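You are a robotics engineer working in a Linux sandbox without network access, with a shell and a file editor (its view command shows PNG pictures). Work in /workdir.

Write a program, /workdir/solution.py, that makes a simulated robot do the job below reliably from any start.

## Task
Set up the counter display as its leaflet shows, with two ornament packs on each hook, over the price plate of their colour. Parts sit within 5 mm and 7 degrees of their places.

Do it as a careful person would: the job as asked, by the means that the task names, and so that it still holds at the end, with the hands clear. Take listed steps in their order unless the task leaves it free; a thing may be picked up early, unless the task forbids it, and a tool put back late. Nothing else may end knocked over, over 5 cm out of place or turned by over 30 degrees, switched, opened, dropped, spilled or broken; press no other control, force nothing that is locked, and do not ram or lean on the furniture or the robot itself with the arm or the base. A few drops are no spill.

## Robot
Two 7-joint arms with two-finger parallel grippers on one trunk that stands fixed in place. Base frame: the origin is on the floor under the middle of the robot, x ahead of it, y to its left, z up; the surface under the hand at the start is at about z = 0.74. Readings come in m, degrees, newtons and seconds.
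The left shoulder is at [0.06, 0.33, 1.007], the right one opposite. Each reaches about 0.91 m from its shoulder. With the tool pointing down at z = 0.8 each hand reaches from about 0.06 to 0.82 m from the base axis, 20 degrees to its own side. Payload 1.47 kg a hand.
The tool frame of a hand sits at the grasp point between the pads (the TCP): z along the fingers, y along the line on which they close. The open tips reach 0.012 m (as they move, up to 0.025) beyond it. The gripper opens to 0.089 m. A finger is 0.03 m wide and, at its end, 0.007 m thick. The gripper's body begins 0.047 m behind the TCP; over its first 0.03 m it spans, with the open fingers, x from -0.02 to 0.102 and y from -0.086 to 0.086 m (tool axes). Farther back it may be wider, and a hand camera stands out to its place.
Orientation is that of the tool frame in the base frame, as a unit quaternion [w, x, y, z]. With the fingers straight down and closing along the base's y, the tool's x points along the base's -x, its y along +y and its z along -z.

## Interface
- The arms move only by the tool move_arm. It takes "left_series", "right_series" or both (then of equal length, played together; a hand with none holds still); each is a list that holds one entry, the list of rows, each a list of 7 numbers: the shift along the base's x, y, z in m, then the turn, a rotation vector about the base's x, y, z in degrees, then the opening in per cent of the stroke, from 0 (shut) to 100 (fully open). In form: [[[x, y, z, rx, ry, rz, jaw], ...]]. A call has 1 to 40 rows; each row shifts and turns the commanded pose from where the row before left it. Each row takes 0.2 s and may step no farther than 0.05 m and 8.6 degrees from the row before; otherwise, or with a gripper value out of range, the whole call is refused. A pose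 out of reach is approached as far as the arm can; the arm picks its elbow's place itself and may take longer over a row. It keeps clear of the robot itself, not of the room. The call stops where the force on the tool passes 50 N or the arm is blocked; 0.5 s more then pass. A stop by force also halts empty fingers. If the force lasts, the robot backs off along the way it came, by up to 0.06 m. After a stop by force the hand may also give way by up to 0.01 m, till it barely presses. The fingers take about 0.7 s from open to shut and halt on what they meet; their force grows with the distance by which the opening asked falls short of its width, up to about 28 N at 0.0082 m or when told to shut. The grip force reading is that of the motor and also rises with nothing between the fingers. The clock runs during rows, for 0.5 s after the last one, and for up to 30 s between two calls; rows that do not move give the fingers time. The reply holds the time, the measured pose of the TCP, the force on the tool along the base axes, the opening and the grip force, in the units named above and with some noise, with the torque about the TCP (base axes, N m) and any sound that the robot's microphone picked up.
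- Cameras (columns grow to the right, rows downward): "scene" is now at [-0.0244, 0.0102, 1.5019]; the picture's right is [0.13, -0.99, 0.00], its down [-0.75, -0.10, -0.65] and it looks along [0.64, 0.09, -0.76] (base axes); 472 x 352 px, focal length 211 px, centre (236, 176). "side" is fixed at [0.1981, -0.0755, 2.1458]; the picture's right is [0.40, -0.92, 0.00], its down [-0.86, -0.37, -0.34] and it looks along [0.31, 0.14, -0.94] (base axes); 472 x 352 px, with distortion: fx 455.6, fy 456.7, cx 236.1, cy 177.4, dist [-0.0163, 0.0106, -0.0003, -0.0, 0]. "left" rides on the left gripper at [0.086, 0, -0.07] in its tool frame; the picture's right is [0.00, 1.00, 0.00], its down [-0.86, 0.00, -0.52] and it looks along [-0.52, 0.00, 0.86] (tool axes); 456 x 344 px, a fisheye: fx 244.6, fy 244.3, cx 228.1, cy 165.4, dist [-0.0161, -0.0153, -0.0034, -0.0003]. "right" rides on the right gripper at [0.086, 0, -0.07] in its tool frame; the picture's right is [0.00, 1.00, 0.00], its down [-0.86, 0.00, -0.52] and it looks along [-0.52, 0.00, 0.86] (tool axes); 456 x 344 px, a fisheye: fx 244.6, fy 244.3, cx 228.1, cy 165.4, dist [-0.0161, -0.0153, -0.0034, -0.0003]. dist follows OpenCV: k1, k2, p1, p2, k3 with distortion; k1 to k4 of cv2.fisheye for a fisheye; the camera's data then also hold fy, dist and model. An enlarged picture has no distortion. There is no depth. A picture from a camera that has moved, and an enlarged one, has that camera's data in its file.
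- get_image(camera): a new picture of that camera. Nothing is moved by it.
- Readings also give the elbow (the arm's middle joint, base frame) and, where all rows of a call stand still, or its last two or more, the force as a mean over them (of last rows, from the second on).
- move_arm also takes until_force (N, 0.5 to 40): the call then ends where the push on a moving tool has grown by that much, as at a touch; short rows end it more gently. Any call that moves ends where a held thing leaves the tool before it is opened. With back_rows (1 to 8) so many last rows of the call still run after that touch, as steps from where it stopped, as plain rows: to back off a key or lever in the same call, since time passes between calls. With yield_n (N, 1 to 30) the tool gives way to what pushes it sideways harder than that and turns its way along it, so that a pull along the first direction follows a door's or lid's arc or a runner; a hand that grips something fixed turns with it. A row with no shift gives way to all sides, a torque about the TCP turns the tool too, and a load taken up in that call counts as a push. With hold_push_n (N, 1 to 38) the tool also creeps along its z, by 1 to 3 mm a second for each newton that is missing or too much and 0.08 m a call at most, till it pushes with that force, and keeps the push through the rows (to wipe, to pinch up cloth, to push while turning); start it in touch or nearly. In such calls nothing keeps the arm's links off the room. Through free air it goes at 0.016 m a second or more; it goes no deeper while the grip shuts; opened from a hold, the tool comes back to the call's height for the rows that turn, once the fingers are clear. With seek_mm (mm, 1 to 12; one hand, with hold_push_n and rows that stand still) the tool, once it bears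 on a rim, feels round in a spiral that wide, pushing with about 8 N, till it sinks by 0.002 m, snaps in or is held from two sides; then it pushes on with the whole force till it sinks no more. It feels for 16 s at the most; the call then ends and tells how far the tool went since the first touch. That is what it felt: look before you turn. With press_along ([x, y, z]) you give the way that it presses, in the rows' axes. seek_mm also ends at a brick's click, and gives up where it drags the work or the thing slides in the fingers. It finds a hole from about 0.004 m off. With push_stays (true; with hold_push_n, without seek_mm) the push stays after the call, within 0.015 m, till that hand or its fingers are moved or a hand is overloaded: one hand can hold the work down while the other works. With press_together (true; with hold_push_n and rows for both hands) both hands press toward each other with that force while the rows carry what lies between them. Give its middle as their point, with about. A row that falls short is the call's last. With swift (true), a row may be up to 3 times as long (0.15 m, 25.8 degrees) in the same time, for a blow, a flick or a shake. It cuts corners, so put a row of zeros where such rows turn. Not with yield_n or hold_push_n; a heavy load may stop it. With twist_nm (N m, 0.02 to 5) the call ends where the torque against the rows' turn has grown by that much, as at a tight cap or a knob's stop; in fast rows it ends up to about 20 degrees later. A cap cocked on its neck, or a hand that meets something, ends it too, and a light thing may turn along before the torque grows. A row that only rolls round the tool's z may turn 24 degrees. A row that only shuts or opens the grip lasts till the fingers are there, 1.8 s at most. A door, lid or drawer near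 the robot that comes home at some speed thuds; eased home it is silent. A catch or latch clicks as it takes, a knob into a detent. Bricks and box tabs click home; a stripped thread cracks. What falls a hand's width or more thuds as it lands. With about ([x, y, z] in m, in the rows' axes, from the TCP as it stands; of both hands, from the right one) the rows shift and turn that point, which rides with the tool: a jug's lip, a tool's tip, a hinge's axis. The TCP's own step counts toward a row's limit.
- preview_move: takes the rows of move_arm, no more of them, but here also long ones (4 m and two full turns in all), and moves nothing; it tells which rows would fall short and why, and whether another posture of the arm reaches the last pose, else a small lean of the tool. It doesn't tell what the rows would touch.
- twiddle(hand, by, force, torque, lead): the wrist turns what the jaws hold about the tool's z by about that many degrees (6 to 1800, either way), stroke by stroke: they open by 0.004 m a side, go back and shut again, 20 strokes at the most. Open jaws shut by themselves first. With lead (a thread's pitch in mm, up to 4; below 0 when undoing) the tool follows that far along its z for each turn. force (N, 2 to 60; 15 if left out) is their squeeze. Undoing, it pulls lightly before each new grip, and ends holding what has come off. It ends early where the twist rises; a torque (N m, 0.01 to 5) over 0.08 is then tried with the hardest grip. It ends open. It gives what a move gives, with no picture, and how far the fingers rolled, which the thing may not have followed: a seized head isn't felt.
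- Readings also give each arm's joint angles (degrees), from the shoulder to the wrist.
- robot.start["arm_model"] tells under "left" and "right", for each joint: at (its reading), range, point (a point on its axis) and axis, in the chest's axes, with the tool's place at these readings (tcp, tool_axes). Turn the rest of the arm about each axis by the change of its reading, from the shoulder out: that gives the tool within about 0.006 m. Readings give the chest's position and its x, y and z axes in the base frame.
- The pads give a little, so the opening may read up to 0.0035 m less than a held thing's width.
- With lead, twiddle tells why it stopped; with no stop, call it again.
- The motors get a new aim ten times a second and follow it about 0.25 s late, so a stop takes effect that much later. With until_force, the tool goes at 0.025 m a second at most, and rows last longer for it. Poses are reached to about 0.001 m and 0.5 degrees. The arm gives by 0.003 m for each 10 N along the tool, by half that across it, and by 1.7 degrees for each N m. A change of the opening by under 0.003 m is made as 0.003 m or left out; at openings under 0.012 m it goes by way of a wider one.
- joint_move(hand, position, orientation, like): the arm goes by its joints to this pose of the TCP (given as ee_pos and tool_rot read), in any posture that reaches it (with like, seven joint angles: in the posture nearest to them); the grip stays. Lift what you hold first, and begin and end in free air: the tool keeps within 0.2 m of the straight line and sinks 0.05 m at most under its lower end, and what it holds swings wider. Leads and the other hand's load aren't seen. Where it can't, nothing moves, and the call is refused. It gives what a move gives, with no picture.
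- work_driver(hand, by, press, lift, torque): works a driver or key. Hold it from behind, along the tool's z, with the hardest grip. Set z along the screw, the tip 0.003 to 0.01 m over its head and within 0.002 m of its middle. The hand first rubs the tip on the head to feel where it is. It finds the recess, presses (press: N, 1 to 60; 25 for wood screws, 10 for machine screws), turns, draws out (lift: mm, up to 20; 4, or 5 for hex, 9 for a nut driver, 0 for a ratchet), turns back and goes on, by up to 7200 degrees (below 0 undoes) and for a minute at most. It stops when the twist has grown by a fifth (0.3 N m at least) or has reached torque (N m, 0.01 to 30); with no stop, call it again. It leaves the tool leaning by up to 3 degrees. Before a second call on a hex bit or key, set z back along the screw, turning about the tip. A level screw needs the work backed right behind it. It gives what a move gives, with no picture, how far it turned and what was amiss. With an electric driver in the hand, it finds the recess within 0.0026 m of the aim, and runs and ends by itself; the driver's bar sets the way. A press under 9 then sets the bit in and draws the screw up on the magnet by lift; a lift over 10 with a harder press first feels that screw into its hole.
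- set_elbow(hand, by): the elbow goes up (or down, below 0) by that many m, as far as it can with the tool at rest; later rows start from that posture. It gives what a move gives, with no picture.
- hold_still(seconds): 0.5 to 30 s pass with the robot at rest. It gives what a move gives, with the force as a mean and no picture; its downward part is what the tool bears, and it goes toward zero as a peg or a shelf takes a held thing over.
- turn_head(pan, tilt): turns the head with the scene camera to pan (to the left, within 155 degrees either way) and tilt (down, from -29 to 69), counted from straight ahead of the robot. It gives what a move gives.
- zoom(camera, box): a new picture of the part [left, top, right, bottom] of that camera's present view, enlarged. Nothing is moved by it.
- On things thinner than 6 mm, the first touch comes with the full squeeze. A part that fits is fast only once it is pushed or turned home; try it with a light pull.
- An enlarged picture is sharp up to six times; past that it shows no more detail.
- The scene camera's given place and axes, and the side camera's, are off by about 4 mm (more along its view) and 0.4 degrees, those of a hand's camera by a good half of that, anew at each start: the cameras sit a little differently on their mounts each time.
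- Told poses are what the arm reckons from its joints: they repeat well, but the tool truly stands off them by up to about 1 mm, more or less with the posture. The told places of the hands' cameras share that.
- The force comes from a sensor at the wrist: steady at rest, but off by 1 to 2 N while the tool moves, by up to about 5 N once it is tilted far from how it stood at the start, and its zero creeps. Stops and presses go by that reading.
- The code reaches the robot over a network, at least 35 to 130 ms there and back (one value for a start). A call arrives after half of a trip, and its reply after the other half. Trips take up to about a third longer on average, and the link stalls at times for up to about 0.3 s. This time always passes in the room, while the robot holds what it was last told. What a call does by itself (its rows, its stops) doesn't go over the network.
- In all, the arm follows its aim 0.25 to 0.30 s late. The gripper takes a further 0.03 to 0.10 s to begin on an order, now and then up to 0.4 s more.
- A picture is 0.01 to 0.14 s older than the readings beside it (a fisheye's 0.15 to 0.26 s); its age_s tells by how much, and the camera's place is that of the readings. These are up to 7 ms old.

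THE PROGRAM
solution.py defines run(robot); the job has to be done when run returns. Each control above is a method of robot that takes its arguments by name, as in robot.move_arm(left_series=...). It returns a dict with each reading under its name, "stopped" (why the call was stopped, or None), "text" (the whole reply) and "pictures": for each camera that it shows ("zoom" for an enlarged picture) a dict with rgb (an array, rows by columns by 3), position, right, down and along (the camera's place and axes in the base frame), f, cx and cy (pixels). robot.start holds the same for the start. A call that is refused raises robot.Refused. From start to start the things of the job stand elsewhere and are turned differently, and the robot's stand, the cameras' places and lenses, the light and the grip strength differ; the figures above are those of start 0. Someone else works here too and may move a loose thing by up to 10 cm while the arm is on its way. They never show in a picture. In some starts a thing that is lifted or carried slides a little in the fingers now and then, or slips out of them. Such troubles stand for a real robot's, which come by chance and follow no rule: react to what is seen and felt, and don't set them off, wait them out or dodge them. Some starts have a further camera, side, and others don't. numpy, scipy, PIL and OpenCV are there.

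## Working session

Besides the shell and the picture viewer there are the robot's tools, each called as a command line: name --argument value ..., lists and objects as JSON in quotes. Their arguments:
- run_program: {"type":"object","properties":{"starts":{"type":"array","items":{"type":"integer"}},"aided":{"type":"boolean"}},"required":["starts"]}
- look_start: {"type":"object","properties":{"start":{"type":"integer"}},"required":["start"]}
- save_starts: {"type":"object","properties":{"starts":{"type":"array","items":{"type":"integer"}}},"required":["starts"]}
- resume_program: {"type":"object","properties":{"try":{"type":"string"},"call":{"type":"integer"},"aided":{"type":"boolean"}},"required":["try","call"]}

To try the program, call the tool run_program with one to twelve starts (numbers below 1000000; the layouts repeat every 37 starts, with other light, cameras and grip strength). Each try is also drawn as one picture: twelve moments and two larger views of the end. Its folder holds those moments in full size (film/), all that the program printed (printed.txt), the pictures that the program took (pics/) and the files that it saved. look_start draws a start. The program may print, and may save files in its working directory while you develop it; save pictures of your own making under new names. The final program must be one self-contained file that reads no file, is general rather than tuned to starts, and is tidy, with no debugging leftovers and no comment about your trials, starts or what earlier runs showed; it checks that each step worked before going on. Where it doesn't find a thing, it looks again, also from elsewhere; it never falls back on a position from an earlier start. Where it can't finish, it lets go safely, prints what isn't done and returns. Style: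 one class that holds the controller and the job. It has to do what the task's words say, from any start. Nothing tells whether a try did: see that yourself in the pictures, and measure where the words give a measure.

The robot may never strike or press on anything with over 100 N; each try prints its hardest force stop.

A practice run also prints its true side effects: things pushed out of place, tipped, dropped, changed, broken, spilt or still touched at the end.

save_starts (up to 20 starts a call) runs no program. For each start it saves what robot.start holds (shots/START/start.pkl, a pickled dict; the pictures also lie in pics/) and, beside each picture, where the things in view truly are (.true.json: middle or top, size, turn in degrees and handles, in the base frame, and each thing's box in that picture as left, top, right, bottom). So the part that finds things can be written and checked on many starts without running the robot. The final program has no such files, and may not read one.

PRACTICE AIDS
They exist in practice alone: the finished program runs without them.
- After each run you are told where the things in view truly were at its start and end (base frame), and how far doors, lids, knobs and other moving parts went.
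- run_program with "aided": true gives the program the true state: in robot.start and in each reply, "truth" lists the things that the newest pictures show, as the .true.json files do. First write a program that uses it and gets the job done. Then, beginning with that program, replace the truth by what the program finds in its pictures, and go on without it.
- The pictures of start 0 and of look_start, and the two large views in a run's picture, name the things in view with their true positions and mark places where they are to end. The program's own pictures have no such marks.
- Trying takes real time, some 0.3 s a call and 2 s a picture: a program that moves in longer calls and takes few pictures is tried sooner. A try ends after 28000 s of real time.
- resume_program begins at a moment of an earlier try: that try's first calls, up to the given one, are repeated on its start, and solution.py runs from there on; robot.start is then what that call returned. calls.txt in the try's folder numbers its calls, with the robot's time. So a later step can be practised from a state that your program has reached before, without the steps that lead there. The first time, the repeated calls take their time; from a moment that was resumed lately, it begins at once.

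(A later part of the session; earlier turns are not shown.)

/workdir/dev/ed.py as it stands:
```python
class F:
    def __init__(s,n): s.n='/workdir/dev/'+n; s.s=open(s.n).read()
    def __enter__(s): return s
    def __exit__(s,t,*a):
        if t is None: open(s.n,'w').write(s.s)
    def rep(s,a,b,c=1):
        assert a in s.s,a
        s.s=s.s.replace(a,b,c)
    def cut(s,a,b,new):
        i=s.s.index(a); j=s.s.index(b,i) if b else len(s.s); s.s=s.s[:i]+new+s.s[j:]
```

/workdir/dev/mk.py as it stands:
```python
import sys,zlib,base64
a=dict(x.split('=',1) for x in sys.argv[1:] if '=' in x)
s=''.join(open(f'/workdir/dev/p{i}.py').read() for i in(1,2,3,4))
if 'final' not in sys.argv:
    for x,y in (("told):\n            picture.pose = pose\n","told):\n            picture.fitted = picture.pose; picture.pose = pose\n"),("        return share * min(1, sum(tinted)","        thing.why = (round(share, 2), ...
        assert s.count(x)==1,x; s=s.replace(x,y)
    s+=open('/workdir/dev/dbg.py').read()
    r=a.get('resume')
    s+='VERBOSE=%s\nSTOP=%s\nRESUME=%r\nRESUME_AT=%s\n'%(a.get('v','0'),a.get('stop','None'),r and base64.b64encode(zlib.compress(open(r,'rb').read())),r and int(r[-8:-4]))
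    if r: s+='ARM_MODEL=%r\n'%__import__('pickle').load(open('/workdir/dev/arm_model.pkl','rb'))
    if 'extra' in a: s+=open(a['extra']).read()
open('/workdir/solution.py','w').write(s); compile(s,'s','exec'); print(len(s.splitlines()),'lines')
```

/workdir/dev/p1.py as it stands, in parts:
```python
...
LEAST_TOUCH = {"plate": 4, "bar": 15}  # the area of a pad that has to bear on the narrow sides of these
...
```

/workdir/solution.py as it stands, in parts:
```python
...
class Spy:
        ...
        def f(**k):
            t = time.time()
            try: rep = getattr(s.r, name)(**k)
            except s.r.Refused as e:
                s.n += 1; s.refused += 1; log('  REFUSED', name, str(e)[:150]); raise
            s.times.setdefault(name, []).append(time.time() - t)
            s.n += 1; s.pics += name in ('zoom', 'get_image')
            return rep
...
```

```bash
cd /workdir/dev; cat p1.py p2.py p3.py p4.py > /tmp/now.py; diff final_a.py /tmp/now.py; grep -n "LEAST_TOUCH" /tmp/now.py; sed -n 205,275p p3.py
```

```text
213a214,215
> # The leaflet is found by its printed frame; the board to keep clear of stands a little before that outline.
> SHAPES["leaflet"].cloud = shape([block(428, (-10, -9), (-3, 302))], step=3).cloud
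248a251
> LEAST_TOUCH = {"plate": 4, "bar": 15}  # the area of a pad that has to bear on the narrow sides of these
253c256
< TRIES, TRIES_A_GRIP = 24, 4  # steps that may be spent on one place of the display, and with one grip
---
> TRIES, TRIES_A_GRIP = 32, 4  # steps that may be spent on one place of the display, and with one grip
1164c1167
<                 firm = min(map(np.sum, sides)) >= (4 if kind == "plate" else 40)
---
>                 firm = min(map(np.sum, sides)) >= LEAST_TOUCH.get(kind, 40)
2022c2025
<         while not done and max(steps.values(), default=0) < TRIES:
---
>         while not done and steps[len(self.open_places())] < TRIES:
251:LEAST_TOUCH = {"plate": 4, "bar": 15}  # the area of a pad that has to bear on the narrow sides of these
1167:                firm = min(map(np.sum, sides)) >= LEAST_TOUCH.get(kind, 40)
        views = shift(*middle) @ turn("z", azimuth) @ turn("y", 90 + elevation) @ shift(z=-distance)
        near = (norm(views[:, :3, 3] - self.shoulders[hand]) < 800) & (self.before_wall(views[:, :3, 3]) > 120)
        views, costs = views[near], distance[near] / 150 + 0.5 * self.chance.random(near.sum())
        solids = [(thing.pose, thing.shape.boxes) for thing in self.things] + self.arm_solids(OTHER[hand])[:3]
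        solids.append((self.tool(OTHER[hand]), hand_boxes(self.opening(OTHER[hand]))[:-2]))
        for group in groups:
            known = 0.004 * np.eye(3) + (self.insight(group, np.array(others), solids).sum(0) if len(others) else 0)
            fresh = self.insight(group, views[:, :3, 3], solids)
            costs += (3 * np.log(np.trace(inverse(known + fresh), axis1=1, axis2=2))
                      - np.log(np.trace(fresh, axis1=1, axis2=2) + 0.02)) / len(groups) ** 0.5
        for eye in others:
            costs += 2 * (views[:, :3, 2] @ unit(middle - eye)) ** 2
        holds = turn("z", np.arange(0, 360, 60)) @ turn("y", 15) @ shift(*-self.eyes[hand][:3, 3])
        points, best = self.surroundings(hand), (np.inf, None, None)
        for batch in np.array_split(costs.argsort(), 12):
            if not len(batch) or costs[batch[0]] + 1 > best[0]:
                break
            tools = (views[batch, None] @ holds).reshape(-1, 4, 4)
            joints, effort = self.easiest(hand, tools[:, None])
            total = np.repeat(costs[batch], len(holds)) + 0.5 * effort + norm(joints[:, 0] - self.joints(hand)) / 400
            total += self.staleness(hand, tools)
            for k in total.argsort():
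                if total[k] < best[0] and self.arm_room(hand, joints[k, 0], points, 55) > 54:
                    best = total[k], tools[k], joints[k, 0]
        return best[1:]

    # ------------------------------------------------------------------- grips

    @staticmethod
    def grip_table(kind):
        """The tool's poses in a part's frame, the widths held, and the cost of each with each shift of the pads."""
        frames, widths, costs = [], [], []
        pad = grid(np.arange(-14.5, 15), [0], np.arange(-16.5, 12))
        for (axis, width, spot, cost), tilt in product(GRIPS[kind], np.arange(0, 360, 15)):
            frame = shift(*spot) @ (turn("z", 90), np.eye(4), turn("x", 90))[axis] @ turn("y", tilt)
            row = []
            for move in PAD_SHIFTS:
                sides = [inside(SHAPES[kind].boxes, apply(frame, pad + move + (0, s * (width / 2 - 0.3), 0)))
                         for s in (-1, 1)]
                touch = pad[sides[0] | sides[1]]
                firm = min(map(np.sum, sides)) >= LEAST_TOUCH.get(kind, 40)
                row.append(cost + 40 / (1 + touch.var(0).sum()) + norm(touch.mean(0) / 12) ** 2 if firm else np.inf)
            for flip in (0, 180):
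                frames.append(frame @ shift(z=12 - tip_depth(width)) @ turn("z", flip))
                widths.append(width)
                costs.append(np.array(row)[[((PAD_SHIFTS == move * (-1 if flip else 1, 1, 1)).all(1)).argmax()
                                            for move in PAD_SHIFTS]])
        return SimpleNamespace(frames=np.array(frames), widths=np.array(widths), costs=np.array(costs))

    def options(self, thing, pose, path, slack, wanted=None, table=None):
        """For each hand, grip and shift: the cost of holding a thing at a pose and along a path that leads there."""
        table = table or self.grip_tables[thing.kind]
        tools = pose @ table.frames
        costs = np.full((len(SIDES), *table.costs.shape), np.inf)
        wanted = np.isfinite(table.costs if wanted is None else wanted) & np.isinf(costs) & (tools[:, 2, 2:3] < 0.1)
        rows = np.flatnonzero(wanted.any((0, 2)))
        if not len(rows):
            return costs
        paths = np.stack([tools[rows], shift(*path[0]) @ tools[rows], tools[rows] @ shift(z=-STANDOFF)], 1)
        points = self.obstacles([thing])
        rough = np.vstack([thin(points, 16), skin(TRUNK, 50)])
        points = points[norm(points - pose[:3, 3]) < 380]
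        points = np.vstack([points[norm(points - pose[:3, 3]) < thing.shape.radius + 110], thin(points, 10)])
        own = apply(pose, thing.shape.cloud)
        reach = np.full(costs.shape[:2], np.inf)
        for h, hand in enumerate(SIDES):
            for row, joints, cost in zip(rows, *self.easiest(hand, paths)):
                if np.isfinite(cost) and wanted[h, row].any():
                    room = min(self.room(zip(self.links(hand, posture)[1:3], LINK_BOXES[1:]), rough, 40)
                               for posture in joints[::2])
                    reach[h, row] = cost + 10 / room if room > 10 else np.inf
```

```bash
cd /workdir/dev; wc -l p?.py; cat p4.py
```

```text
   363 p1.py
   559 p2.py
   457 p3.py
   663 p4.py
  2042 total

    # ------------------------------------------------------------------ moving

    def note(self, reply):
        """Take in a reply; what the hands hold goes with them."""
        self.reading = reply
        for hand, load in self.loads.items():
            if load:
                load.pose = self.tool(hand) @ load.grip
        return reply["stopped"]

    def glide(self, hand, poses, step=25.0, **options):
        """Move the tool in straight lines through some poses; tells why it stopped short, if it did."""
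        rows, aim = [], self.aims[hand]
        for pose in poses:
            move = difference(aim, pose)
            count = int(max(norm(move[:3]), 4 * norm(move[3:])) / step) + 1
            rows += [[*move[:3] / 1000 / count, *move[3:] / count, 100 * self.jaws[hand] / STROKE]] * count
            aim = pose
        for first in range(0, len(rows), 40):
            series = {hand + "_series": [np.array(rows[first:first + 40]).tolist()]}
            stopped = self.note(self.robot.move_arm(**series, **options))
            if stopped:
                break
        missed = norm(difference(self.tool(hand), aim)) > 7
        self.aims[hand] = self.tool(hand) if stopped or missed else aim
        self.check_load(hand)
        return stopped or ("out of reach" if missed else None)

    def go(self, hand, *poses, **options):
        """Move the tool where nothing should be in its way."""
        stopped = self.glide(hand, poses, **options)
        if stopped:
            raise Setback(f"the {hand} arm stopped: {stopped}")

    def grip(self, hand, opening):
        self.jaws[hand] = float(np.clip(opening, 0, STROKE))
        rows = [[0, 0, 0, 0, 0, 0, 100 * self.jaws[hand] / STROKE]] * 2
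        self.note(self.robot.move_arm(**{hand + "_series": [rows]}))

    def holds(self, hand, width):
        return abs(self.opening(hand) - width + 1) < 3 and self.opening(hand) > self.jaws[hand] + 0.7

    def check_load(self, hand):
        load = self.loads[hand]
        if load and not self.holds(hand, load.width):
            self.loads[hand] = None
            self.forget(load)
            raise Setback(f"the {load.kind} slipped out of the {hand} hand")

    def swing(self, hand, joints):
        tool = self.links(hand, joints)[3]
        try:
            stopped = self.note(self.robot.joint_move(
                hand=hand, position=(tool[:3, 3] / 1000).tolist(), like=joints.tolist(),
                orientation=np.roll(Rotation.from_matrix(tool[:3, :3]).as_quat(), 1).tolist()))
        except self.robot.Refused:
            between = np.linspace(self.joints(hand), joints, 8)[1:]
            stopped = self.glide(hand, self.links(hand, between)[3])
        self.aims[hand] = self.tool(hand)
        self.check_load(hand)
        if stopped or abs(self.joints(hand) - joints)[3:].max() > 30:
            raise Setback(f"the {hand} arm did not reach its posture: {stopped or 'it took another'}")

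    def travel(self, hand, goal, joints):
        """Take the tool round all obstacles to a pose, with the arm in a posture."""
        self.clear(hand)
        route = self.route(hand, self.way_out(hand, goal, joints)[1])
        for a, b in zip(route, route[1:]):
            for posture in np.linspace(a, b, int(norm((b - a) * JOINT_WEIGHTS) / 70) + 2)[1:]:
                self.swing(hand, posture)
        if norm(difference(self.tool(hand), goal)) > 2:
            self.go(hand, goal, step=10, until_force=10)

    def park(self, hand):
        if abs(self.joints(hand) - PARKED).max() > 15:
            self.travel(hand, self.links(hand, PARKED)[3], PARKED)

    def observe(self, hand, groups, others=(), **options):
        """Bring a hand's camera to where it sees some groups of points; tells whether it could."""
        tool, joints = self.vantage(hand, groups, others, **options)
        if tool is None:
            return False
        self.visits.append((hand, tool))
        if self.jaws[hand] < 60:
            self.clear(hand)
            self.grip(hand, 70)
        self.travel(hand, tool, joints)
        self.note(self.robot.hold_still(seconds=0.5))
        return True

    def clear(self, hand):
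        """Take a hand out of a tight place."""
        gate = self.way_out(hand, self.tool(hand), self.joints(hand))[0]
        if norm(difference(self.tool(hand), gate)) > 1:
            self.go(hand, gate, step=15)

    # ---------------------------------------------------------------- surveying

    def get_bearings(self):
        """Find the work top and the base, learn from the base how the cameras truly sit, and find the rest."""
        for hand in SIDES:
            self.swing(hand, PARKED)
        self.things = []
        for pan in (3, -12, 18):
            if not self.things:
                panorama = self.panorama(pan)
                self.find(panorama, [panorama], "leaflet", "white", 1, lambda spots: spots[:, 0] > 450)
        if not self.things:
            raise Setback("the leaflet is not found")
        self.map_top(panorama)
        self.clutter = grid(np.arange(*AREA[0], 25), np.arange(*AREA[1], 25), [TABLE + 160])
        leaflet, base = self.things[0], self.find_base(panorama)
        close_ups, overviews = [], []
        for hand in SIDES:
            close_ups += self.close_ups(hand, base, 25, distances=(290, 340, 400))
            overviews += self.overviews(hand)
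        self.settle(close_ups, base, 24, 2)
        self.fit(close_ups, [self.on_top(base)], 12, mounts=tuple(SIDES))
        self.fit([panorama], [self.on_top(base, 0)], 25, mounts=("scene",))
        self.recognise([panorama], leaflet, 20)
        self.map_top(panorama)
        self.search([panorama, *overviews], INVENTORY)
        self.fit([panorama, *overviews, *close_ups], [self.on_top(thing) for thing in self.things[1:]], 3,
                 mounts=tuple(self.mounts))
        self.map_clutter(panorama)
        self.look_further([panorama, *overviews])
        self.visits = []

    def find_base(self, panorama):
        """Find the base in a panorama, or else with the cameras of the hands."""
        self.search([panorama], INVENTORY[:1])
        for hand in SIDES:
            if not self.all("base"):
                self.withdraw()
                self.search(self.overviews(hand), INVENTORY[:1])
        if not self.all("base"):
            raise Setback("the base is not found")
        return self.all("base")[0]

    def close_ups(self, hand, thing, margin, detail=None, **options):
        """Pictures of a thing from three sides, chosen to show it or a detail of it."""
        pictures, edges = [], edges_of(SimpleNamespace(pose=thing.pose, shape=detail or thing.shape))
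        for _ in range(3):
            if self.observe(hand, [edges], [picture.pose[:3, 3] for picture in pictures], **options):
                pictures += self.photographs([hand], extent_of(thing), margin)
        return pictures

    def overviews(self, hand, others=()):
        """Wide pictures from above of the near and the far part of a hand's half of the work top."""
        spots = grid(np.arange(*AREA[0], 40), np.arange(*AREA[1], 40), [TABLE + 10])
        spots = spots[self.over_top(spots, 20)]
        spots = spots[SIDES[hand] * (spots[:, 1] - self.all("leaflet")[0].pose[1, 3]) > -40]
        pictures = []
        for part in np.array_split(spots, 2):
            marks = np.c_[self.chance.permutation(part), unit(self.chance.normal(size=part.shape))]
            if self.observe(hand, [marks], others, distances=(450, 520), lowest=54):
                pictures.append(self.mosaic(hand, np.array([-0.8, -0.72]), np.array([0.8, 0.3]), (3, 2)))
        self.park(hand)
        return pictures

    def look_round(self, thing, margin, detail=None):
        """Pictures of a supposed thing from some sides, by the nearer hand if it can take them."""
        pictures = []
        self.things.append(thing)
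        try:
            for hand in self.nearer_first(thing):
                if len(pictures) < 2:
                    self.park(OTHER[hand])
                    pictures += self.close_ups(hand, thing, margin, detail, lowest=28)
        finally:
            self.things = self.things[:-1]
        return pictures

    def look_further(self, pictures):
        """Follow up what may be a missing part: in some pictures, then round where it was, and then all over."""
        for entry in self.missing():
            self.track_down(pictures, *entry, least=0.5)
            if entry in self.missing() and entry in self.last_seen:
                supposed = make(*entry, shift(*self.last_seen[entry][:2], TABLE + FLOOR))
                self.track_down([pictures[0], *self.look_round(supposed, 120)], *entry, least=0.35)
        for hand in SIDES:
            if self.missing():
                self.park(OTHER[hand])
                eyes = [picture.pose[:3, 3] for picture in pictures if picture.camera == hand]
                fresh = [pictures[0], *self.overviews(hand, eyes)]
                for entry in self.missing():
                    self.track_down(fresh, *entry, least=0.2)

    def track_down(self, pictures, kind, colour, least):
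        """Examine the likeliest things that may be a missing part, until none of its kind and colour is missing."""
        leads = [lead for source, attitude in product(pictures, resting(kind))
                 for lead in self.suggest(source, pictures, kind, colour, attitude, self.in_room, 4)]

        def promise(lead):
            spot = middle_of(lead[1])
            distance = norm((spot - self.last_seen.get((kind, colour), spot))[:2])
            return lead[0] - np.clip(distance - 150, 0, 300) / 1000 - 0.25 * self.letdowns(spot)

        for _ in range(3):
            leads = [lead for lead in leads if not self.overlaps(pictures[0], lead[1]) and promise(lead) > least]
            if leads and (kind, colour) in self.missing():
                self.examine(make(kind, colour, max(leads, key=promise)[1].pose))

    def letdowns(self, spot):
        return sum(norm(spot - other) < 30 for other in self.false_leads)

    def examine(self, thing):
        """Look closely at what may be a part, and take it for one if it is."""
        spot, pictures = middle_of(thing), self.look_round(thing, 50)
        needed = max(CREDIBLE, SURE.get(thing.kind, 0) - 0.07 * self.letdowns(spot))
        if len(pictures) < 2 or self.pin_down(pictures, thing) < needed or self.overlaps(pictures[0], thing):
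            return self.false_leads.append(spot)
        self.orient(pictures, thing)
        if thing.kind in MARKS and thing.trust < 15:
            self.orient(self.look_round(thing, 30, MARKS[thing.kind]), thing)
        elif thing.kind == "plate":
            self.read_plate(pictures, thing)
        self.lay(thing)
        thing.strayed = True
        self.things.append(thing)

    def adopt(self, pictures):
        """Fill those open places in which a missing part shows."""
        for kind, key in self.open_places():
            if (kind, self.colour_for(kind, key)) not in self.missing():
                return
            thing = make(kind, self.colour_for(kind, key), self.seat(kind, key)[0], key)
            if self.merit(pictures, thing, self.fit(pictures, [self.play_of(thing)], 5)[0]) < CREDIBLE + 0.1:
                return
            self.things.append(thing)

    def take_stock(self):
        """See that all is where it was; find again what is not."""
        for hand in SIDES:
            if self.loads[hand]:
                self.bring(hand, self.resting_place(hand), DESCENT)
            else:
                self.park(hand)
        pictures = [self.panorama()]
        self.check_loose(pictures, self.all("base"))
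        if not self.all("base"):
            self.find_base(pictures[0])
        self.check_built(pictures, self.built())
        self.check_loose(pictures, [thing for thing in self.things if thing.kind not in ("leaflet", "base")])
        self.search(pictures, [entry for entry in INVENTORY if entry[0] not in GRIPS])
        self.adopt(pictures)
        if self.missing():
            self.withdraw()
            self.look_further(pictures)

    def check_loose(self, pictures, things):
        """Forget those of some things that are not in the display and no longer show; tells whether all do."""
        gone = []
        for thing in things:
            if thing.place is None and not any(thing is load for load in self.loads.values()):
                pose, merit = thing.pose, self.recognise(pictures, thing, 4)
                if merit < CREDIBLE:
                    thing.pose = pose
                    gone += [thing] * bool(merit < 0.4 and thing.seen > 0.25)
        self.forget(*gone)
        return not gone

    def forget(self, *gone):
        """Strike some things off, together with the parts of the display that they bore."""
        for place in PLACES:
            part = self.holder(*place)
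            bearers = self.seat(*place)[2] if part else []
            if any(bearer is other and other.place is not None for bearer, other in product(bearers, gone)):
                gone += (part,)
        self.things = [thing for thing in self.things if not any(thing is other for other in gone)]
        self.last_seen.update({(thing.kind, thing.colour): middle_of(thing) for thing in gone})

    # -------------------------------------------------------- handling a part

    def look_at(self, hand, thing):
        """Measure a loose thing and its neighbours with the camera of the hand that is about to take it."""
        close_up, wide = (self.photograph(hand, extent_of(thing), margin) for margin in (22, 90))
        if self.recognise([close_up], thing, 14, swing=12) < 0.5:
            self.forget(thing)
            raise Setback(f"the {thing.kind} is not where it was")
        self.orient([close_up], thing)
        near = [other for other in self.things if other.kind in GRIPS and other is not thing
                and norm(other.pose[:3, 3] - thing.pose[:3, 3]) < 130]
        if not self.check_loose([wide], near):
            raise Setback(f"something near the {thing.kind} has moved")

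    def feel_down(self, hand, tool, width):
        """Bring the fingers round a flat thing, so low that they just clear its support once they are shut."""
        self.go(hand, tool @ shift(z=15 - STANDOFF), shift(z=8) @ tool, step=6, until_force=5)
        self.glide(hand, [shift(z=-7) @ tool], step=0.8, until_force=1.5)
        growth = tip_depth(width) - tip_depth(self.opening(hand))
        self.go(hand, shift(z=0.4 - growth * tool[2, 2]) @ self.tool(hand))

    def pick(self, plan):
        """Pick a part up, unless a close look shows that the plan no longer fits it."""
        hand, thing = plan.hand, plan.thing
        self.park(OTHER[hand])
        self.clear(hand)
        self.grip(hand, plan.width + 2 * self.slack())
        planned = thing.pose @ plan.frame
        self.visits.append((hand, planned))
< truncated lines 308-364 >
    def in_hand(self, hand):
        """A load with the freedom that it has between the fingers; the thinner it is, the flatter it lies."""
        load = self.loads[hand]
        lean = min(0.7, load.width / 40)
        return load, self.tool(hand) @ shift(z=12), (2, 0.6, 2, lean, 2, lean)

    def find_in_hand(self, hand, cameras):
        """See how a load lies between the fingers; tells how far it has slid and turned, without end if unseen."""
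        load, tool = self.loads[hand], self.tool(hand)
        reach = np.clip(0.55 * load.shape.radius, 20, 42)
        pictures = self.photographs(cameras, extent_of(load), reach + 5)
        pivot = self.in_hand(hand)[1]
        turns = pivot @ turn("y", around(40, min(3.0, 110 / load.shape.radius))) @ inverse(pivot) @ load.pose
        step = max(2, reach / 14)
        moves = grid(around(reach, step), around(2, 2), around(reach, step))
        screens = [self.screens(picture, [load]) for picture in pictures]
        scores = self.sweep(pictures, load.shape, turns, moves @ tool[:3, :3].T, step + 0.5, screens)
        k, m = np.unravel_index(scores.argmax(), scores.shape)
        guesses = [(load.pose, 0.45)]
        if scores.max() > 1.2 * scores[len(turns) // 2, norm(moves) < 3.5].max():
            guesses.insert(0, (shift(*tool[:3, :3] @ (moves[m] * (1, 0, 1))) @ turns[k], 0.65))
        for load.pose, needed in guesses:
            if self.fit(pictures, [self.in_hand(hand)], 4, play=1.2)[0] > needed:
                break
        else:
            load.pose = tool @ load.grip
            return np.inf
        slide = norm(difference(inverse(load.grip), inverse(load.pose) @ tool))
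        if slide > 3.5:
            load.grip = inverse(tool) @ load.pose
        load.pose = tool @ load.grip
        return slide

    def let_go(self, hand):
        self.go(hand, self.tool(hand))
        load, self.loads[hand] = self.loads[hand], None
        self.grip(hand, max(14, load.width + 2 * PLACE_SLACK))
        self.go(hand, self.aims[hand] @ shift(z=-STANDOFF), step=6, until_force=8)

    def lower(self, hand):
        """Lower a load until it meets something, and leave it there."""
        height = extent_of(self.loads[hand])[:, 2].min() - TABLE
        self.glide(hand, [shift(z=-height - 5) @ self.tool(hand)], step=1.5, until_force=2.5)
        self.let_go(hand)

    def stand(self, hand, target):
        """Stand a load on the work top."""
        load = self.loads[hand]
        if self.bring(hand, target, DESCENT):
            self.find_in_hand(hand, self.watch(hand, [edges_of(load)]))
            self.go(hand, shift(z=12) @ target @ inverse(load.grip), step=4, until_force=5)
            self.lower(hand)
            load.pose = target
            self.look_at(hand, load)

    # ------------------------------------------------------------- assembling

    @staticmethod
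    def play_of(thing):
        """A thing of the display with the freedom that it has in its place."""
        pivot, play = PLAY[thing.kind]
        return thing, thing.pose @ shift(z=pivot), play

    @staticmethod
    def joins(load, bearers):
        """Where a load will meet what bears it: for each joint, the edges of both that are nearest."""
        groups, (spots, radius) = (edges_of(load), edges_of(*bearers)), JOINS[load.kind]
        distances = [[norm(group[:, :3] - spot) for group in groups] for spot in apply(load.pose, spots)]
        return [[group[far < far.min() + radius] for group, far in zip(groups, pair)] for pair in distances]

    def built(self):
        """The base and the parts of the display, each set square in its place."""
        parts = [self.holder(*place) for place in PLACES if self.holder(*place)]
        for part in parts:
            part.pose = self.due(part)
        return self.all("base") + parts

    def due(self, thing):
        """The pose that a part of the display should have."""
        return min(self.variants(thing.kind, self.seat(thing.kind, thing.place)[0]),
                   key=lambda pose: norm(difference(pose, thing.pose)))

    def measure(self, hand, bearers, cameras):
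        """Measure a load against what is to bear it."""
        load, parts = self.loads[hand], self.built()
        parts = bearers + [part for part in parts[:4] if not any(part is bearer for bearer in bearers)]
        pictures = [picture for join in self.joins(load, bearers)
                    for picture in self.photographs(cameras, np.vstack(join)[:, :3], 10)]
        pictures += self.photographs(cameras, extent_of(load, *bearers), 25)
        members = [self.in_hand(hand), *map(self.play_of, parts)]
        if self.fit(pictures, members, 6, play=1.0)[:1 + len(bearers)].min() < 0.5:
            raise Setback(f"the {load.kind} and its place do not show as they should")
        self.orient(pictures, load)
        load.grip = inverse(self.tool(hand)) @ load.pose

    def aim(self, plan, key, offset=(0, 0, 0), dither=np.eye(4)):
        """The pose of the tool that has its load at an offset from its place."""
        kind = plan.thing.kind
        target = self.variants(kind, self.seat(kind, key)[0])[plan.variant]
        return shift(*offset) @ target @ dither @ inverse(plan.thing.grip)

    def insert(self, plan, key, cameras):
        """Feel for the mouth of a seat, in a spiral round where it was seen; tells whether the load went home."""
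        hand, kind, home = plan.hand, plan.thing.kind, self.aim(plan, key)[2, 3]
        depth, phase = DEPTHS[kind], self.chance.uniform(0, 2 * np.pi)
        for attempt in range(PROBES):
            angle = phase + 2.4 * attempt
            x, y, yaw = np.sqrt(attempt) * np.array([np.cos(angle), np.sin(angle), np.sin(3 * angle)]) * FUMBLE[kind]
            tool = self.aim(plan, key, dither=shift(x, y) @ turn("z", yaw))
            self.go(hand, shift(z=depth + 3) @ tool, step=3, until_force=5)
            self.aims[hand] = self.tool(hand)
            heights = [*np.arange(depth + 2.4, max(ENTERED[kind], depth - 7), -0.6), -1.5]
            self.glide(hand, shift(z=np.array(heights)) @ tool, step=1.5, until_force=1.5)
            entered = self.tool(hand)[2, 3] - home < ENTERED[kind]
            if entered and self.push_home(hand, tool, cameras):
                return True
            height = depth + (2 * HOVER if entered or attempt == PROBES - 1 else 4.5)
            self.go(hand, shift(z=home + height - self.tool(hand)[2, 3]) @ self.tool(hand), step=4)
            if entered:
                break
        return False

    def push_home(self, hand, home, cameras):
        """Push a load down its seat until the tool is at a pose, and rock it if it binds; tells whether it went."""
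        load = self.loads[hand]
        if self.tool(hand)[2, 3] > home[2, 3] + 1:
            self.glide(hand, [shift(z=-2) @ home], step=1.0, until_force=7)
        if self.tool(hand)[2, 3] < home[2, 3] + 2:
            return True
        for force in (5, 7, 9):
            spread = force / 5 * np.repeat((0.5, 60 / load.shape.radius), 3) * (1, 1, 0, 1, 1, 1)
            rocking = [load.pose @ twist(six) @ inverse(load.grip) for six in self.chance.normal(0, spread, (16, 6))]
            self.aims[hand] = self.tool(hand)
            self.glide(hand, [*rocking, self.tool(hand)], hold_push_n=force, press_along=[0, 0, -1])
            self.aims[hand] = shift(z=-0.3 * force) @ self.tool(hand)
            if self.find_in_hand(hand, cameras) > 6:
                break
            if load.pose[2, 3] < (home @ load.grip)[2, 3] + 2:
                return True
        return False

    def thread(self, plan, key, cameras):
        """Lead a pack along the rod of its hook; tells whether it went, which it has not if the rod has turned it."""
        hand, stations = plan.hand, [self.aim(plan, key, offset) for offset in self.seat("pack", key)[1]]
        self.aims[hand], threaded = self.tool(hand), False
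        try:
            threaded = (not self.glide(hand, stations[:-1], step=3, until_force=2)
                        and self.find_in_hand(hand, cameras) < 6)
        finally:
            if not threaded:
                passed = norm((self.tool(hand) - stations[0])[:3, 3])
                self.go(hand, *[pose for pose in stations[::-1] if norm((pose - stations[0])[:3, 3]) <= passed], step=3)
        if threaded:
            self.glide(hand, stations[-1:], step=1, until_force=1.5)
        return threaded

    def install(self, plan, key):
        """Try to bring the part that a hand holds into its place, and see that it sits there."""
        hand, thing = plan.hand, plan.thing
        _, path, bearers = self.seat(thing.kind, key)
        thing.tries += 1
        if not self.bring(hand, plan.target, path):
            return
        cameras = self.watch(hand, [group for join in self.joins(thing, bearers) for group in join])
        if self.find_in_hand(hand, cameras) > 6:
            return
        self.go(hand, self.aim(plan, key, self.seat(thing.kind, key)[1][0]), step=4, until_force=3)
        self.note(self.robot.hold_still(seconds=0.5))
        self.measure(hand, bearers, cameras)
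        if norm(difference(self.tool(hand), self.aim(plan, key, self.seat(thing.kind, key)[1][0]))) > 7:
            return
        if (self.thread if thing.kind == "pack" else self.insert)(plan, key, cameras):
            thing.place, self.visits = key, []
            self.let_go(hand)
            pictures = self.photographs(cameras, extent_of(thing), 20)
            if not self.check_built(pictures, [thing, *bearers]):
                raise Setback(f"the {thing.kind} has not stayed in its place")
            self.orient(pictures, thing)
            if thing.kind != "pack" and (np.array(self.misfit(thing)) > (4, 7)).any():
                thing.place = None
                raise Setback(f"the {thing.kind} sits askew")

    def misfit(self, thing):
        """How far a part is from its place: the distance of its middle, and the angle."""
        middle = shift(*thing.shape.middle)
        error = difference(self.due(thing) @ middle, thing.pose @ middle)
        return norm(error[:3]), norm(error[3:])

    def check_built(self, pictures, parts):
        """Reopen the places whose parts, among some, no longer show there; tells whether there are none."""
        shares = self.fit(pictures, [self.play_of(part) for part in parts], 6, play=1.0)
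        gone = [part for part, share in zip(parts, shares)
                if part.place is not None and share < 0.35 and part.seen > 0.3]
        self.forget(*gone)
        return not gone

    def inspect(self):
        """Look the whole display over; tells whether all its parts are there."""
        parts = self.built()
        hand = "left" if parts[0].pose[1, 3] > 0 else "right"
        self.park(OTHER[hand])
        seeing = self.observe(hand, [edges_of(part) for part in parts[1:]], distances=(300, 370))
        pictures = self.photographs([hand] * seeing, extent_of(*parts), 20)
        self.park(hand)
        return self.check_built(pictures + self.photographs(["scene"], extent_of(*parts), 20), parts)

    # --------------------------------------------------------------------- job

    def fill(self, kind, key):
        """Take the next step towards filling a place of the display."""
        held = [load for load in self.loads.values() if load]
        if held and not any(held[0] is part and part.tries < TRIES_A_GRIP for part in self.loose(kind, key)):
            return self.withdraw()
        parts = held or [part for part in self.loose(kind, key) if part.strayed] or self.loose(kind, key)
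        if not parts:
            raise Setback(f"no {kind} is found")
        pose, path, _ = self.seat(kind, key)
        for self.wary in (True, False):
            takings = [self.takings(part) for part in parts]
            plan = min((self.plan(option, pose, path) for option in takings), key=lambda option: option.cost)
            if plan.cost > (20 if held else 9):
                stopover = self.plan_stopover(min(takings, key=lambda option: option.costs.min()), pose, path)
                if stopover.cost < plan.cost:
                    return self.move_aside(stopover)
            if np.isfinite(plan.cost):
                break
        if np.isinf(plan.cost):
            if held:
                return self.withdraw()
            for part in parts:
                plan = self.plan_drag(part)
                if plan:
                    self.drag(plan)
                self.forget(part)
            raise Setback(f"the {kind} could not be brought to its place from where it was")
        if not held:
            self.pick(plan)
        if self.loads[plan.hand]:
            self.install(plan, key)

    def move_aside(self, plan):
        if not self.loads[plan.hand]:
            self.pick(plan)
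        if self.loads[plan.hand]:
            self.stand(plan.hand, plan.target)

    def open_places(self):
        return [place for place in PLACES if not self.holder(*place)]

    def step(self):
        """Do the next thing that the job needs; tells whether the job is done."""
        if not self.open_places():
            return self.inspect()
        plan = None if any(self.loads.values()) else self.plan_ahead()
        if plan:
            self.move_aside(plan)
        else:
            self.fill(*self.open_places()[0])
        return False

    def withdraw(self):
        """Put down what is held, and park both hands."""
        for hand in SIDES:
            for _ in range(3):
                if self.loads[hand]:
                    self.stand(hand, self.resting_place(hand))
            if self.loads[hand]:
                self.lower(hand)
        for hand in SIDES:
            self.park(hand)

    def persist(self, action):
        """Try an action a few times; tells whether it worked."""
        for _ in range(3):
            try:
                action()
                return True
            except (Setback, self.robot.Refused) as setback:
                print(f"Setback: {setback}.")
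        return False

    def run(self):
        if not self.persist(self.get_bearings):
            return print("Not done: nothing is set up, as the work place could not be made out.")
        steps, upset, done = Counter(), False, False
        while not done and steps[len(self.open_places())] < TRIES:
            steps[len(self.open_places())] += 1 + upset
            try:
                if upset:
                    self.take_stock()
                upset, done = False, self.step()
            except (Setback, self.robot.Refused) as setback:
                print(f"Setback: {setback}.")
                upset = True
        if not self.persist(self.withdraw):
            print("Not done: the hands could not be taken clear.")
        for kind, key in self.open_places():
            print(f"Not done: the {kind} for place {key}.")
        print("The display is set up." if done else "The display is not finished.")


def run(robot):
    DisplayBuilder(robot).run()
```

```bash
cd /workdir/dev; python3 - <<'E'
from ed import F
with F('p1.py') as f:
    f.rep('LEAST_TOUCH = {"plate": 4, "bar": 15}  # the area of a pad that has to bear on the narrow sides of these\n','')
with F('p3.py') as f:
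    f.rep('>= LEAST_TOUCH.get(kind, 40)','>= (4 if kind == "plate" else 40)')
E
python3 mk.py final; cp ../solution.py final_b.py; diff final_a.py final_b.py; md5sum final_b.py ../solution.py; python3 -m pyflakes ../solution.py 2>&1 | head; grep -nE "open\(|pickle|imwrite|truth|VERBOSE|start [0-9]" ../solution.py
```

```text
2041 lines
213a214,215
> # The leaflet is found by its printed frame; the board to keep clear of stands a little before that outline.
> SHAPES["leaflet"].cloud = shape([block(428, (-10, -9), (-3, 302))], step=3).cloud
253c255
< TRIES, TRIES_A_GRIP = 24, 4  # steps that may be spent on one place of the display, and with one grip
---
> TRIES, TRIES_A_GRIP = 32, 4  # steps that may be spent on one place of the display, and with one grip
2022c2024
<         while not done and max(steps.values(), default=0) < TRIES:
---
>         while not done and steps[len(self.open_places())] < TRIES:
7c14f0c9ae58ece6750c5165e0529874  final_b.py
7c14f0c9ae58ece6750c5165e0529874  ../solution.py
python3.13: No module named pyflakes
```

run_program --starts '[194,195,196,197,198,199,200,201,202,203,204,206]'

```text
start 194: the simulator could not run this start; take another

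start 195: the program ran to its end; ended at 1610 s after 836 calls; force stops 0; side effects: none; picture: runs/035_start195/film.png
truly, at the start (base frame, m): display base middle [0.437, -0.092, 0.763], turned -90.0 degrees; slotted upright middle [0.531, 0.166, 0.82], turned -98.0 degrees; slotted upright middle [0.522, 0.097, 0.82], turned 82.0 degrees; notched crossbar middle [0.23, -0.031, 0.751], turned 91.0 degrees; bar hook middle [0.41, 0.283, 0.755], turned -176.0 degrees; snowflake ornament pack middle [0.464, -0.289, 0.778], turned -107.0 degrees; snowflake ornament pack middle [0.49, -0.428, 0.778], turned -46.0 degrees; price plate middle [0.443, 0.143, 0.76], turned -98.0 degrees; bar hook middle [0.271, 0.235, 0.755], turned 54.0 degrees; penguin ornament pack middle [0.714, -0.35, 0.778], turned -83.0 degrees; penguin ornament pack middle [0.373, -0.307, 0.778], turned -35.0 degrees; price plate middle [0.482, 0.137, 0.76], turned -98.0 degrees; bar hook middle [0.547, 0.241, 0.755], turned -98.0 degrees; star ornament pack middle [0.551, -0.101, 0.778], turned -162.0 degrees; star ornament pack middle [0.32, -0.36, 0.778], turned -176.0 degrees; price plate middle [0.403, 0.148, 0.76], turned -98.0 degrees
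truly, at the end (base frame, m): display base middle [0.437, -0.092, 0.763], turned -90.0 degrees; slotted upright middle [0.477, -0.22, 0.827], turned 90.0 degrees; slotted upright middle [0.476, 0.036, 0.827], turned -90.0 degrees; notched crossbar middle [0.476, -0.092, 0.893], turned 90.0 degrees; bar hook middle [0.441, -0.016, 0.896], turned -90.0 degrees; snowflake ornament pack middle [0.427, -0.016, 0.852], turned 90.0 degrees; snowflake ornament pack middle [0.447, -0.016, 0.853], turned -90.0 degrees; price plate middle [0.382, -0.018, 0.767], turned -90.0 degrees; bar hook middle [0.442, -0.166, 0.896], turned -90.0 degrees; penguin ornament pack middle [0.428, -0.092, 0.852], turned -90.0 degrees; penguin ornament pack middle [0.449, -0.092, 0.854], turned 93.0 degrees; price plate middle [0.382, -0.093, 0.767], turned 90.0 degrees; bar hook middle [0.442, -0.092, 0.896], turned -90.0 degrees; star ornament pack middle [0.446, -0.166, 0.853], turned 91.0 degrees; star ornament pack middle [0.427, -0.166, 0.852], turned -89.0 degrees; price plate middle [0.382, -0.168, 0.767], turned -89.0 degrees
Setback: the right arm stopped: stopped in row 10 (right hand): the force on the tool changed by as much as was asked; the commanded pose now lies on the row's line, as far along as the tool got.
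The display is set up.

start 196: the simulator could not run this start; take another

start 197: the program did not end by itself; ended at 92 s after 80 calls; force stops 0; side effects: none; picture: runs/035_start197/film.png
truly, at the start (base frame, m): display base middle [0.672, -0.023, 0.763], turned -79.0 degrees; slotted upright middle [0.694, 0.32, 0.82], turned -89.0 degrees; slotted upright middle [0.696, 0.25, 0.82], turned 91.0 degrees; notched crossbar middle [0.434, -0.05, 0.751], turned -93.0 degrees; bar hook middle [0.645, 0.415, 0.755], turned -107.0 degrees; snowflake ornament pack middle [0.547, -0.025, 0.778], turned -92.0 degrees; snowflake ornament pack middle [0.548, -0.234, 0.778], turned 83.0 degrees; price plate middle [0.61, 0.283, 0.76], turned -89.0 degrees; bar hook middle [0.486, 0.229, 0.755], turned -65.0 degrees; penguin ornament pack middle [0.676, -0.236, 0.778], turned 65.0 degrees; penguin ornament pack middle [0.593, -0.337, 0.778], turned -165.0 degrees; price plate middle [0.65, 0.284, 0.76], turned -89.0 degrees; bar hook middle [0.491, 0.337, 0.755], turned 87.0 degrees; star ornament pack middle [0.769, -0.274, 0.778], turned -42.0 degrees; star ornament pack middle [0.494, -0.217, 0.778], turned -48.0 degrees; price plate middle [0.57, 0.282, 0.76], turned -89.0 degrees
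truly, at the end (base frame, m): display base middle [0.672, -0.023, 0.763], turned -79.0 degrees; slotted upright middle [0.694, 0.32, 0.82], turned -89.0 degrees; slotted upright middle [0.696, 0.25, 0.82], turned 91.0 degrees; notched crossbar middle [0.434, -0.05, 0.751], turned -93.0 degrees; bar hook middle [0.645, 0.415, 0.755], turned -107.0 degrees; snowflake ornament pack middle [0.547, -0.025, 0.778], turned -92.0 degrees; snowflake ornament pack middle [0.548, -0.234, 0.778], turned 83.0 degrees; price plate middle [0.61, 0.283, 0.76], turned -89.0 degrees; bar hook middle [0.486, 0.229, 0.755], turned -65.0 degrees; penguin ornament pack middle [0.676, -0.236, 0.778], turned 65.0 degrees; penguin ornament pack middle [0.593, -0.337, 0.778], turned -165.0 degrees; price plate middle [0.65, 0.284, 0.76], turned -89.0 degrees; bar hook middle [0.491, 0.337, 0.755], turned 87.0 degrees; star ornament pack middle [0.769, -0.274, 0.778], turned -42.0 degrees; star ornament pack middle [0.494, -0.217, 0.778], turned -48.0 degrees; price plate middle [0.57, 0.282, 0.76], turned -89.0 degrees

start 198: the program ran to its end; ended at 1299 s after 699 calls; force stops 0; side effects: none; picture: runs/035_start198/film.png
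truly, at the start (base frame, m): display base middle [0.535, -0.09, 0.763], turned -90.0 degrees; slotted upright middle [0.663, 0.245, 0.82], turned -85.0 degrees; slotted upright middle [0.67, 0.176, 0.82], turned 95.0 degrees; notched crossbar middle [0.374, -0.131, 0.755], turned -87.0 degrees; bar hook middle [0.402, 0.084, 0.755], turned 98.0 degrees; snowflake ornament pack middle [0.483, -0.401, 0.778], turned 55.0 degrees; snowflake ornament pack middle [0.604, -0.314, 0.778], turned -20.0 degrees; price plate middle [0.582, 0.203, 0.76], turned -85.0 degrees; bar hook middle [0.424, 0.002, 0.755], turned 178.0 degrees; penguin ornament pack middle [0.442, -0.303, 0.778], turned -153.0 degrees; penguin ornament pack middle [0.535, -0.326, 0.778], turned 143.0 degrees; price plate middle [0.622, 0.206, 0.76], turned -85.0 degrees; bar hook middle [0.651, -0.059, 0.755], turned -177.0 degrees; star ornament pack middle [0.692, -0.367, 0.778], turned 136.0 degrees; star ornament pack middle [0.321, -0.208, 0.778], turned 101.0 degrees; price plate middle [0.542, 0.199, 0.76], turned -85.0 degrees
truly, at the end (base frame, m): display base middle [0.535, -0.09, 0.763], turned -90.0 degrees; slotted upright middle [0.574, -0.218, 0.827], turned 90.0 degrees; slotted upright middle [0.574, 0.038, 0.827], turned -90.0 degrees; notched crossbar middle [0.573, -0.089, 0.893], turned 90.0 degrees; bar hook middle [0.538, -0.089, 0.896], turned -90.0 degrees; snowflake ornament pack middle [0.524, -0.015, 0.851], turned 90.0 degrees; snowflake ornament pack middle [0.546, -0.015, 0.853], turned 90.0 degrees; price plate middle [0.48, -0.015, 0.767], turned 90.0 degrees; bar hook middle [0.538, -0.015, 0.896], turned -90.0 degrees; penguin ornament pack middle [0.544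, -0.089, 0.853], turned -91.0 degrees; penguin ornament pack middle [0.524, -0.089, 0.851], turned -90.0 degrees; price plate middle [0.48, -0.09, 0.767], turned -90.0 degrees; bar hook middle [0.538, -0.164, 0.896], turned -90.0 degrees; star ornament pack middle [0.543, -0.164, 0.853], turned -90.0 degrees; star ornament pack middle [0.524, -0.163, 0.851], turned -90.0 degrees; price plate middle [0.48, -0.165, 0.767], turned -90.0 degrees
The display is set up.

start 199: the simulator could not run this start; take another

start 200: the program ran to its end; ended at 1297 s after 670 calls; force stops 0; side effects: none; picture: runs/035_start200/film.png
truly, at the start (base frame, m): display base middle [0.643, -0.031, 0.763], turned -82.0 degrees; slotted upright middle [0.681, 0.233, 0.82], turned -92.0 degrees; slotted upright middle [0.678, 0.163, 0.82], turned 88.0 degrees; notched crossbar middle [0.462, -0.03, 0.755], turned -86.0 degrees; bar hook middle [0.815, 0.269, 0.755], turned 119.0 degrees; snowflake ornament pack middle [0.465, -0.217, 0.778], turned 163.0 degrees; snowflake ornament pack middle [0.717, -0.222, 0.778], turned -81.0 degrees; price plate middle [0.594, 0.201, 0.76], turned -92.0 degrees; bar hook middle [0.679, 0.348, 0.755], turned -77.0 degrees; penguin ornament pack middle [0.682, -0.3, 0.778], turned -158.0 degrees; penguin ornament pack middle [0.693, -0.367, 0.778], turned -128.0 degrees; price plate middle [0.634, 0.2, 0.76], turned -92.0 degrees; bar hook middle [0.543, 0.363, 0.755], turned 49.0 degrees; star ornament pack middle [0.532, -0.247, 0.778], turned -60.0 degrees; star ornament pack middle [0.595, -0.342, 0.778], turned -65.0 degrees; price plate middle [0.554, 0.203, 0.76], turned -92.0 degrees
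truly, at the end (base frame, m): display base middle [0.643, -0.031, 0.763], turned -82.0 degrees; slotted upright middle [0.7, -0.152, 0.827], turned 98.0 degrees; slotted upright middle [0.665, 0.101, 0.827], turned -82.0 degrees; notched crossbar middle [0.681, -0.026, 0.893], turned 98.0 degrees; bar hook middle [0.657, -0.105, 0.896], turned -82.0 degrees; snowflake ornament pack middle [0.645, 0.044, 0.853], turned 98.0 degrees; snowflake ornament pack middle [0.623, 0.041, 0.852], turned -83.0 degrees; price plate middle [0.579, 0.036, 0.767], turned -82.0 degrees; bar hook middle [0.647, -0.031, 0.896], turned -82.0 degrees; penguin ornament pack middle [0.634, -0.033, 0.852], turned -83.0 degrees; penguin ornament pack middle [0.655, -0.03, 0.853], turned 99.0 degrees; price plate middle [0.589, -0.038, 0.767], turned -82.0 degrees; bar hook middle [0.637, 0.043, 0.896], turned -82.0 degrees; star ornament pack middle [0.642, -0.107, 0.852], turned -83.0 degrees; star ornament pack middle [0.663, -0.105, 0.853], turned -82.0 degrees; price plate middle [0.599, -0.113, 0.767], turned -82.0 degrees
The display is set up.

start 201: the program ran to its end; ended at 1543 s after 775 calls; force stops 0; side effects: none; picture: runs/035_start201/film.png
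truly, at the start (base frame, m): display base middle [0.642, 0.012, 0.763], turned -105.0 degrees; slotted upright middle [0.732, 0.333, 0.82], turned -84.0 degrees; slotted upright middle [0.74, 0.263, 0.82], turned 96.0 degrees; notched crossbar middle [0.438, -0.026, 0.751], turned -90.0 degrees; bar hook middle [0.465, 0.339, 0.755], turned -41.0 degrees; snowflake ornament pack middle [0.699, -0.272, 0.778], turned 87.0 degrees; snowflake ornament pack middle [0.628, -0.202, 0.778], turned -96.0 degrees; price plate middle [0.652, 0.289, 0.76], turned -84.0 degrees; bar hook middle [0.523, 0.427, 0.755], turned -64.0 degrees; penguin ornament pack middle [0.642, -0.286, 0.778], turned -44.0 degrees; penguin ornament pack middle [0.569, -0.271, 0.778], turned 130.0 degrees; price plate middle [0.691, 0.293, 0.76], turned -84.0 degrees; bar hook middle [0.487, 0.21, 0.755], turned -116.0 degrees; star ornament pack middle [0.545, -0.213, 0.778], turned -38.0 degrees; star ornament pack middle [0.568, -0.321, 0.778], turned 9.0 degrees; price plate middle [0.612, 0.284, 0.76], turned -84.0 degrees
truly, at the end (base frame, m): display base middle [0.642, 0.012, 0.763], turned -105.0 degrees; slotted upright middle [0.713, 0.126, 0.827], turned -105.0 degrees; slotted upright middle [0.647, -0.122, 0.827], turned 75.0 degrees; notched crossbar middle [0.679, 0.003, 0.893], turned 75.0 degrees; bar hook middle [0.646, 0.012, 0.896], turned -105.0 degrees; snowflake ornament pack middle [0.671, 0.082, 0.853], turned 76.0 degrees; snowflake ornament pack middle [0.651, 0.088, 0.852], turned -104.0 degrees; price plate middle [0.608, 0.098, 0.767], turned 76.0 degrees; bar hook middle [0.627, -0.06, 0.896], turned -105.0 degrees; penguin ornament pack middle [0.652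, 0.01, 0.853], turned 76.0 degrees; penguin ornament pack middle [0.632, 0.015, 0.852], turned 76.0 degrees; price plate middle [0.589, 0.027, 0.767], turned -105.0 degrees; bar hook middle [0.665, 0.084, 0.896], turned -105.0 degrees; star ornament pack middle [0.613, -0.056, 0.852], turned -104.0 degrees; star ornament pack middle [0.634, -0.062, 0.853], turned -103.0 degrees; price plate middle [0.57, -0.047, 0.767], turned -105.0 degrees
Setback: the bar sits askew.
The display is set up.

start 202: the simulator could not run this start; take another

start 203: the simulator could not run this start; take another

start 204: the simulator could not run this start; take another

start 206: the simulator could not run this start; take another
```

```bash
cd /workdir; md5sum solution.py dev/final_b.py; ls runs | grep ^035; ls -la runs/035_start197; echo ---; cat runs/035_start197/printed.txt; echo ---; tail -8 runs/035_start197/calls.txt | cut -c1-300; echo; free -m; nproc; df -h /workdir /tmp; du -sh runs
```

```text
7c14f0c9ae58ece6750c5165e0529874  solution.py
7c14f0c9ae58ece6750c5165e0529874  dev/final_b.py
035_start194
035_start195
035_start196
035_start197
035_start198
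035_start199
035_start200
035_start201
035_start202
035_start203
035_start204
035_start206
total 1400
drwxr-xr-x   4 agent agent    4096 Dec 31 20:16 .
drwxr-xr-x 127 agent agent    4096 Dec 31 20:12 ..
-rw-r--r--   1 agent agent    1404 Jan  1  1970 calls.txt
drwxr-xr-x   2 agent agent    4096 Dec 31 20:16 film
-rw-r--r--   1 agent agent 1291687 Jan  1  1970 film.png
drwxr-xr-x   2 agent agent    4096 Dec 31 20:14 pics
-rw-r--r--   1 agent agent       0 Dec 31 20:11 printed.txt
-rw-r--r--   1 agent agent  114893 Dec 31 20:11 solution.py
---
---
73 88.2 s zoom
74 88.4 s zoom
75 88.6 s zoom
76 88.8 s zoom
77 89.0 s zoom
78 89.1 s zoom
79 90.6 s joint_move
80 92.0 s joint_move

               total        used        free      shared  buff/cache   available
Mem:            3984         315        3730          13         125        3668
Swap:              0           0           0
2
Filesystem      Size  Used Avail Use% Mounted on
/dev/vda        252G   13G   69G  16% /
/dev/vda        252G   13G   69G  16% /
11G	runs
```

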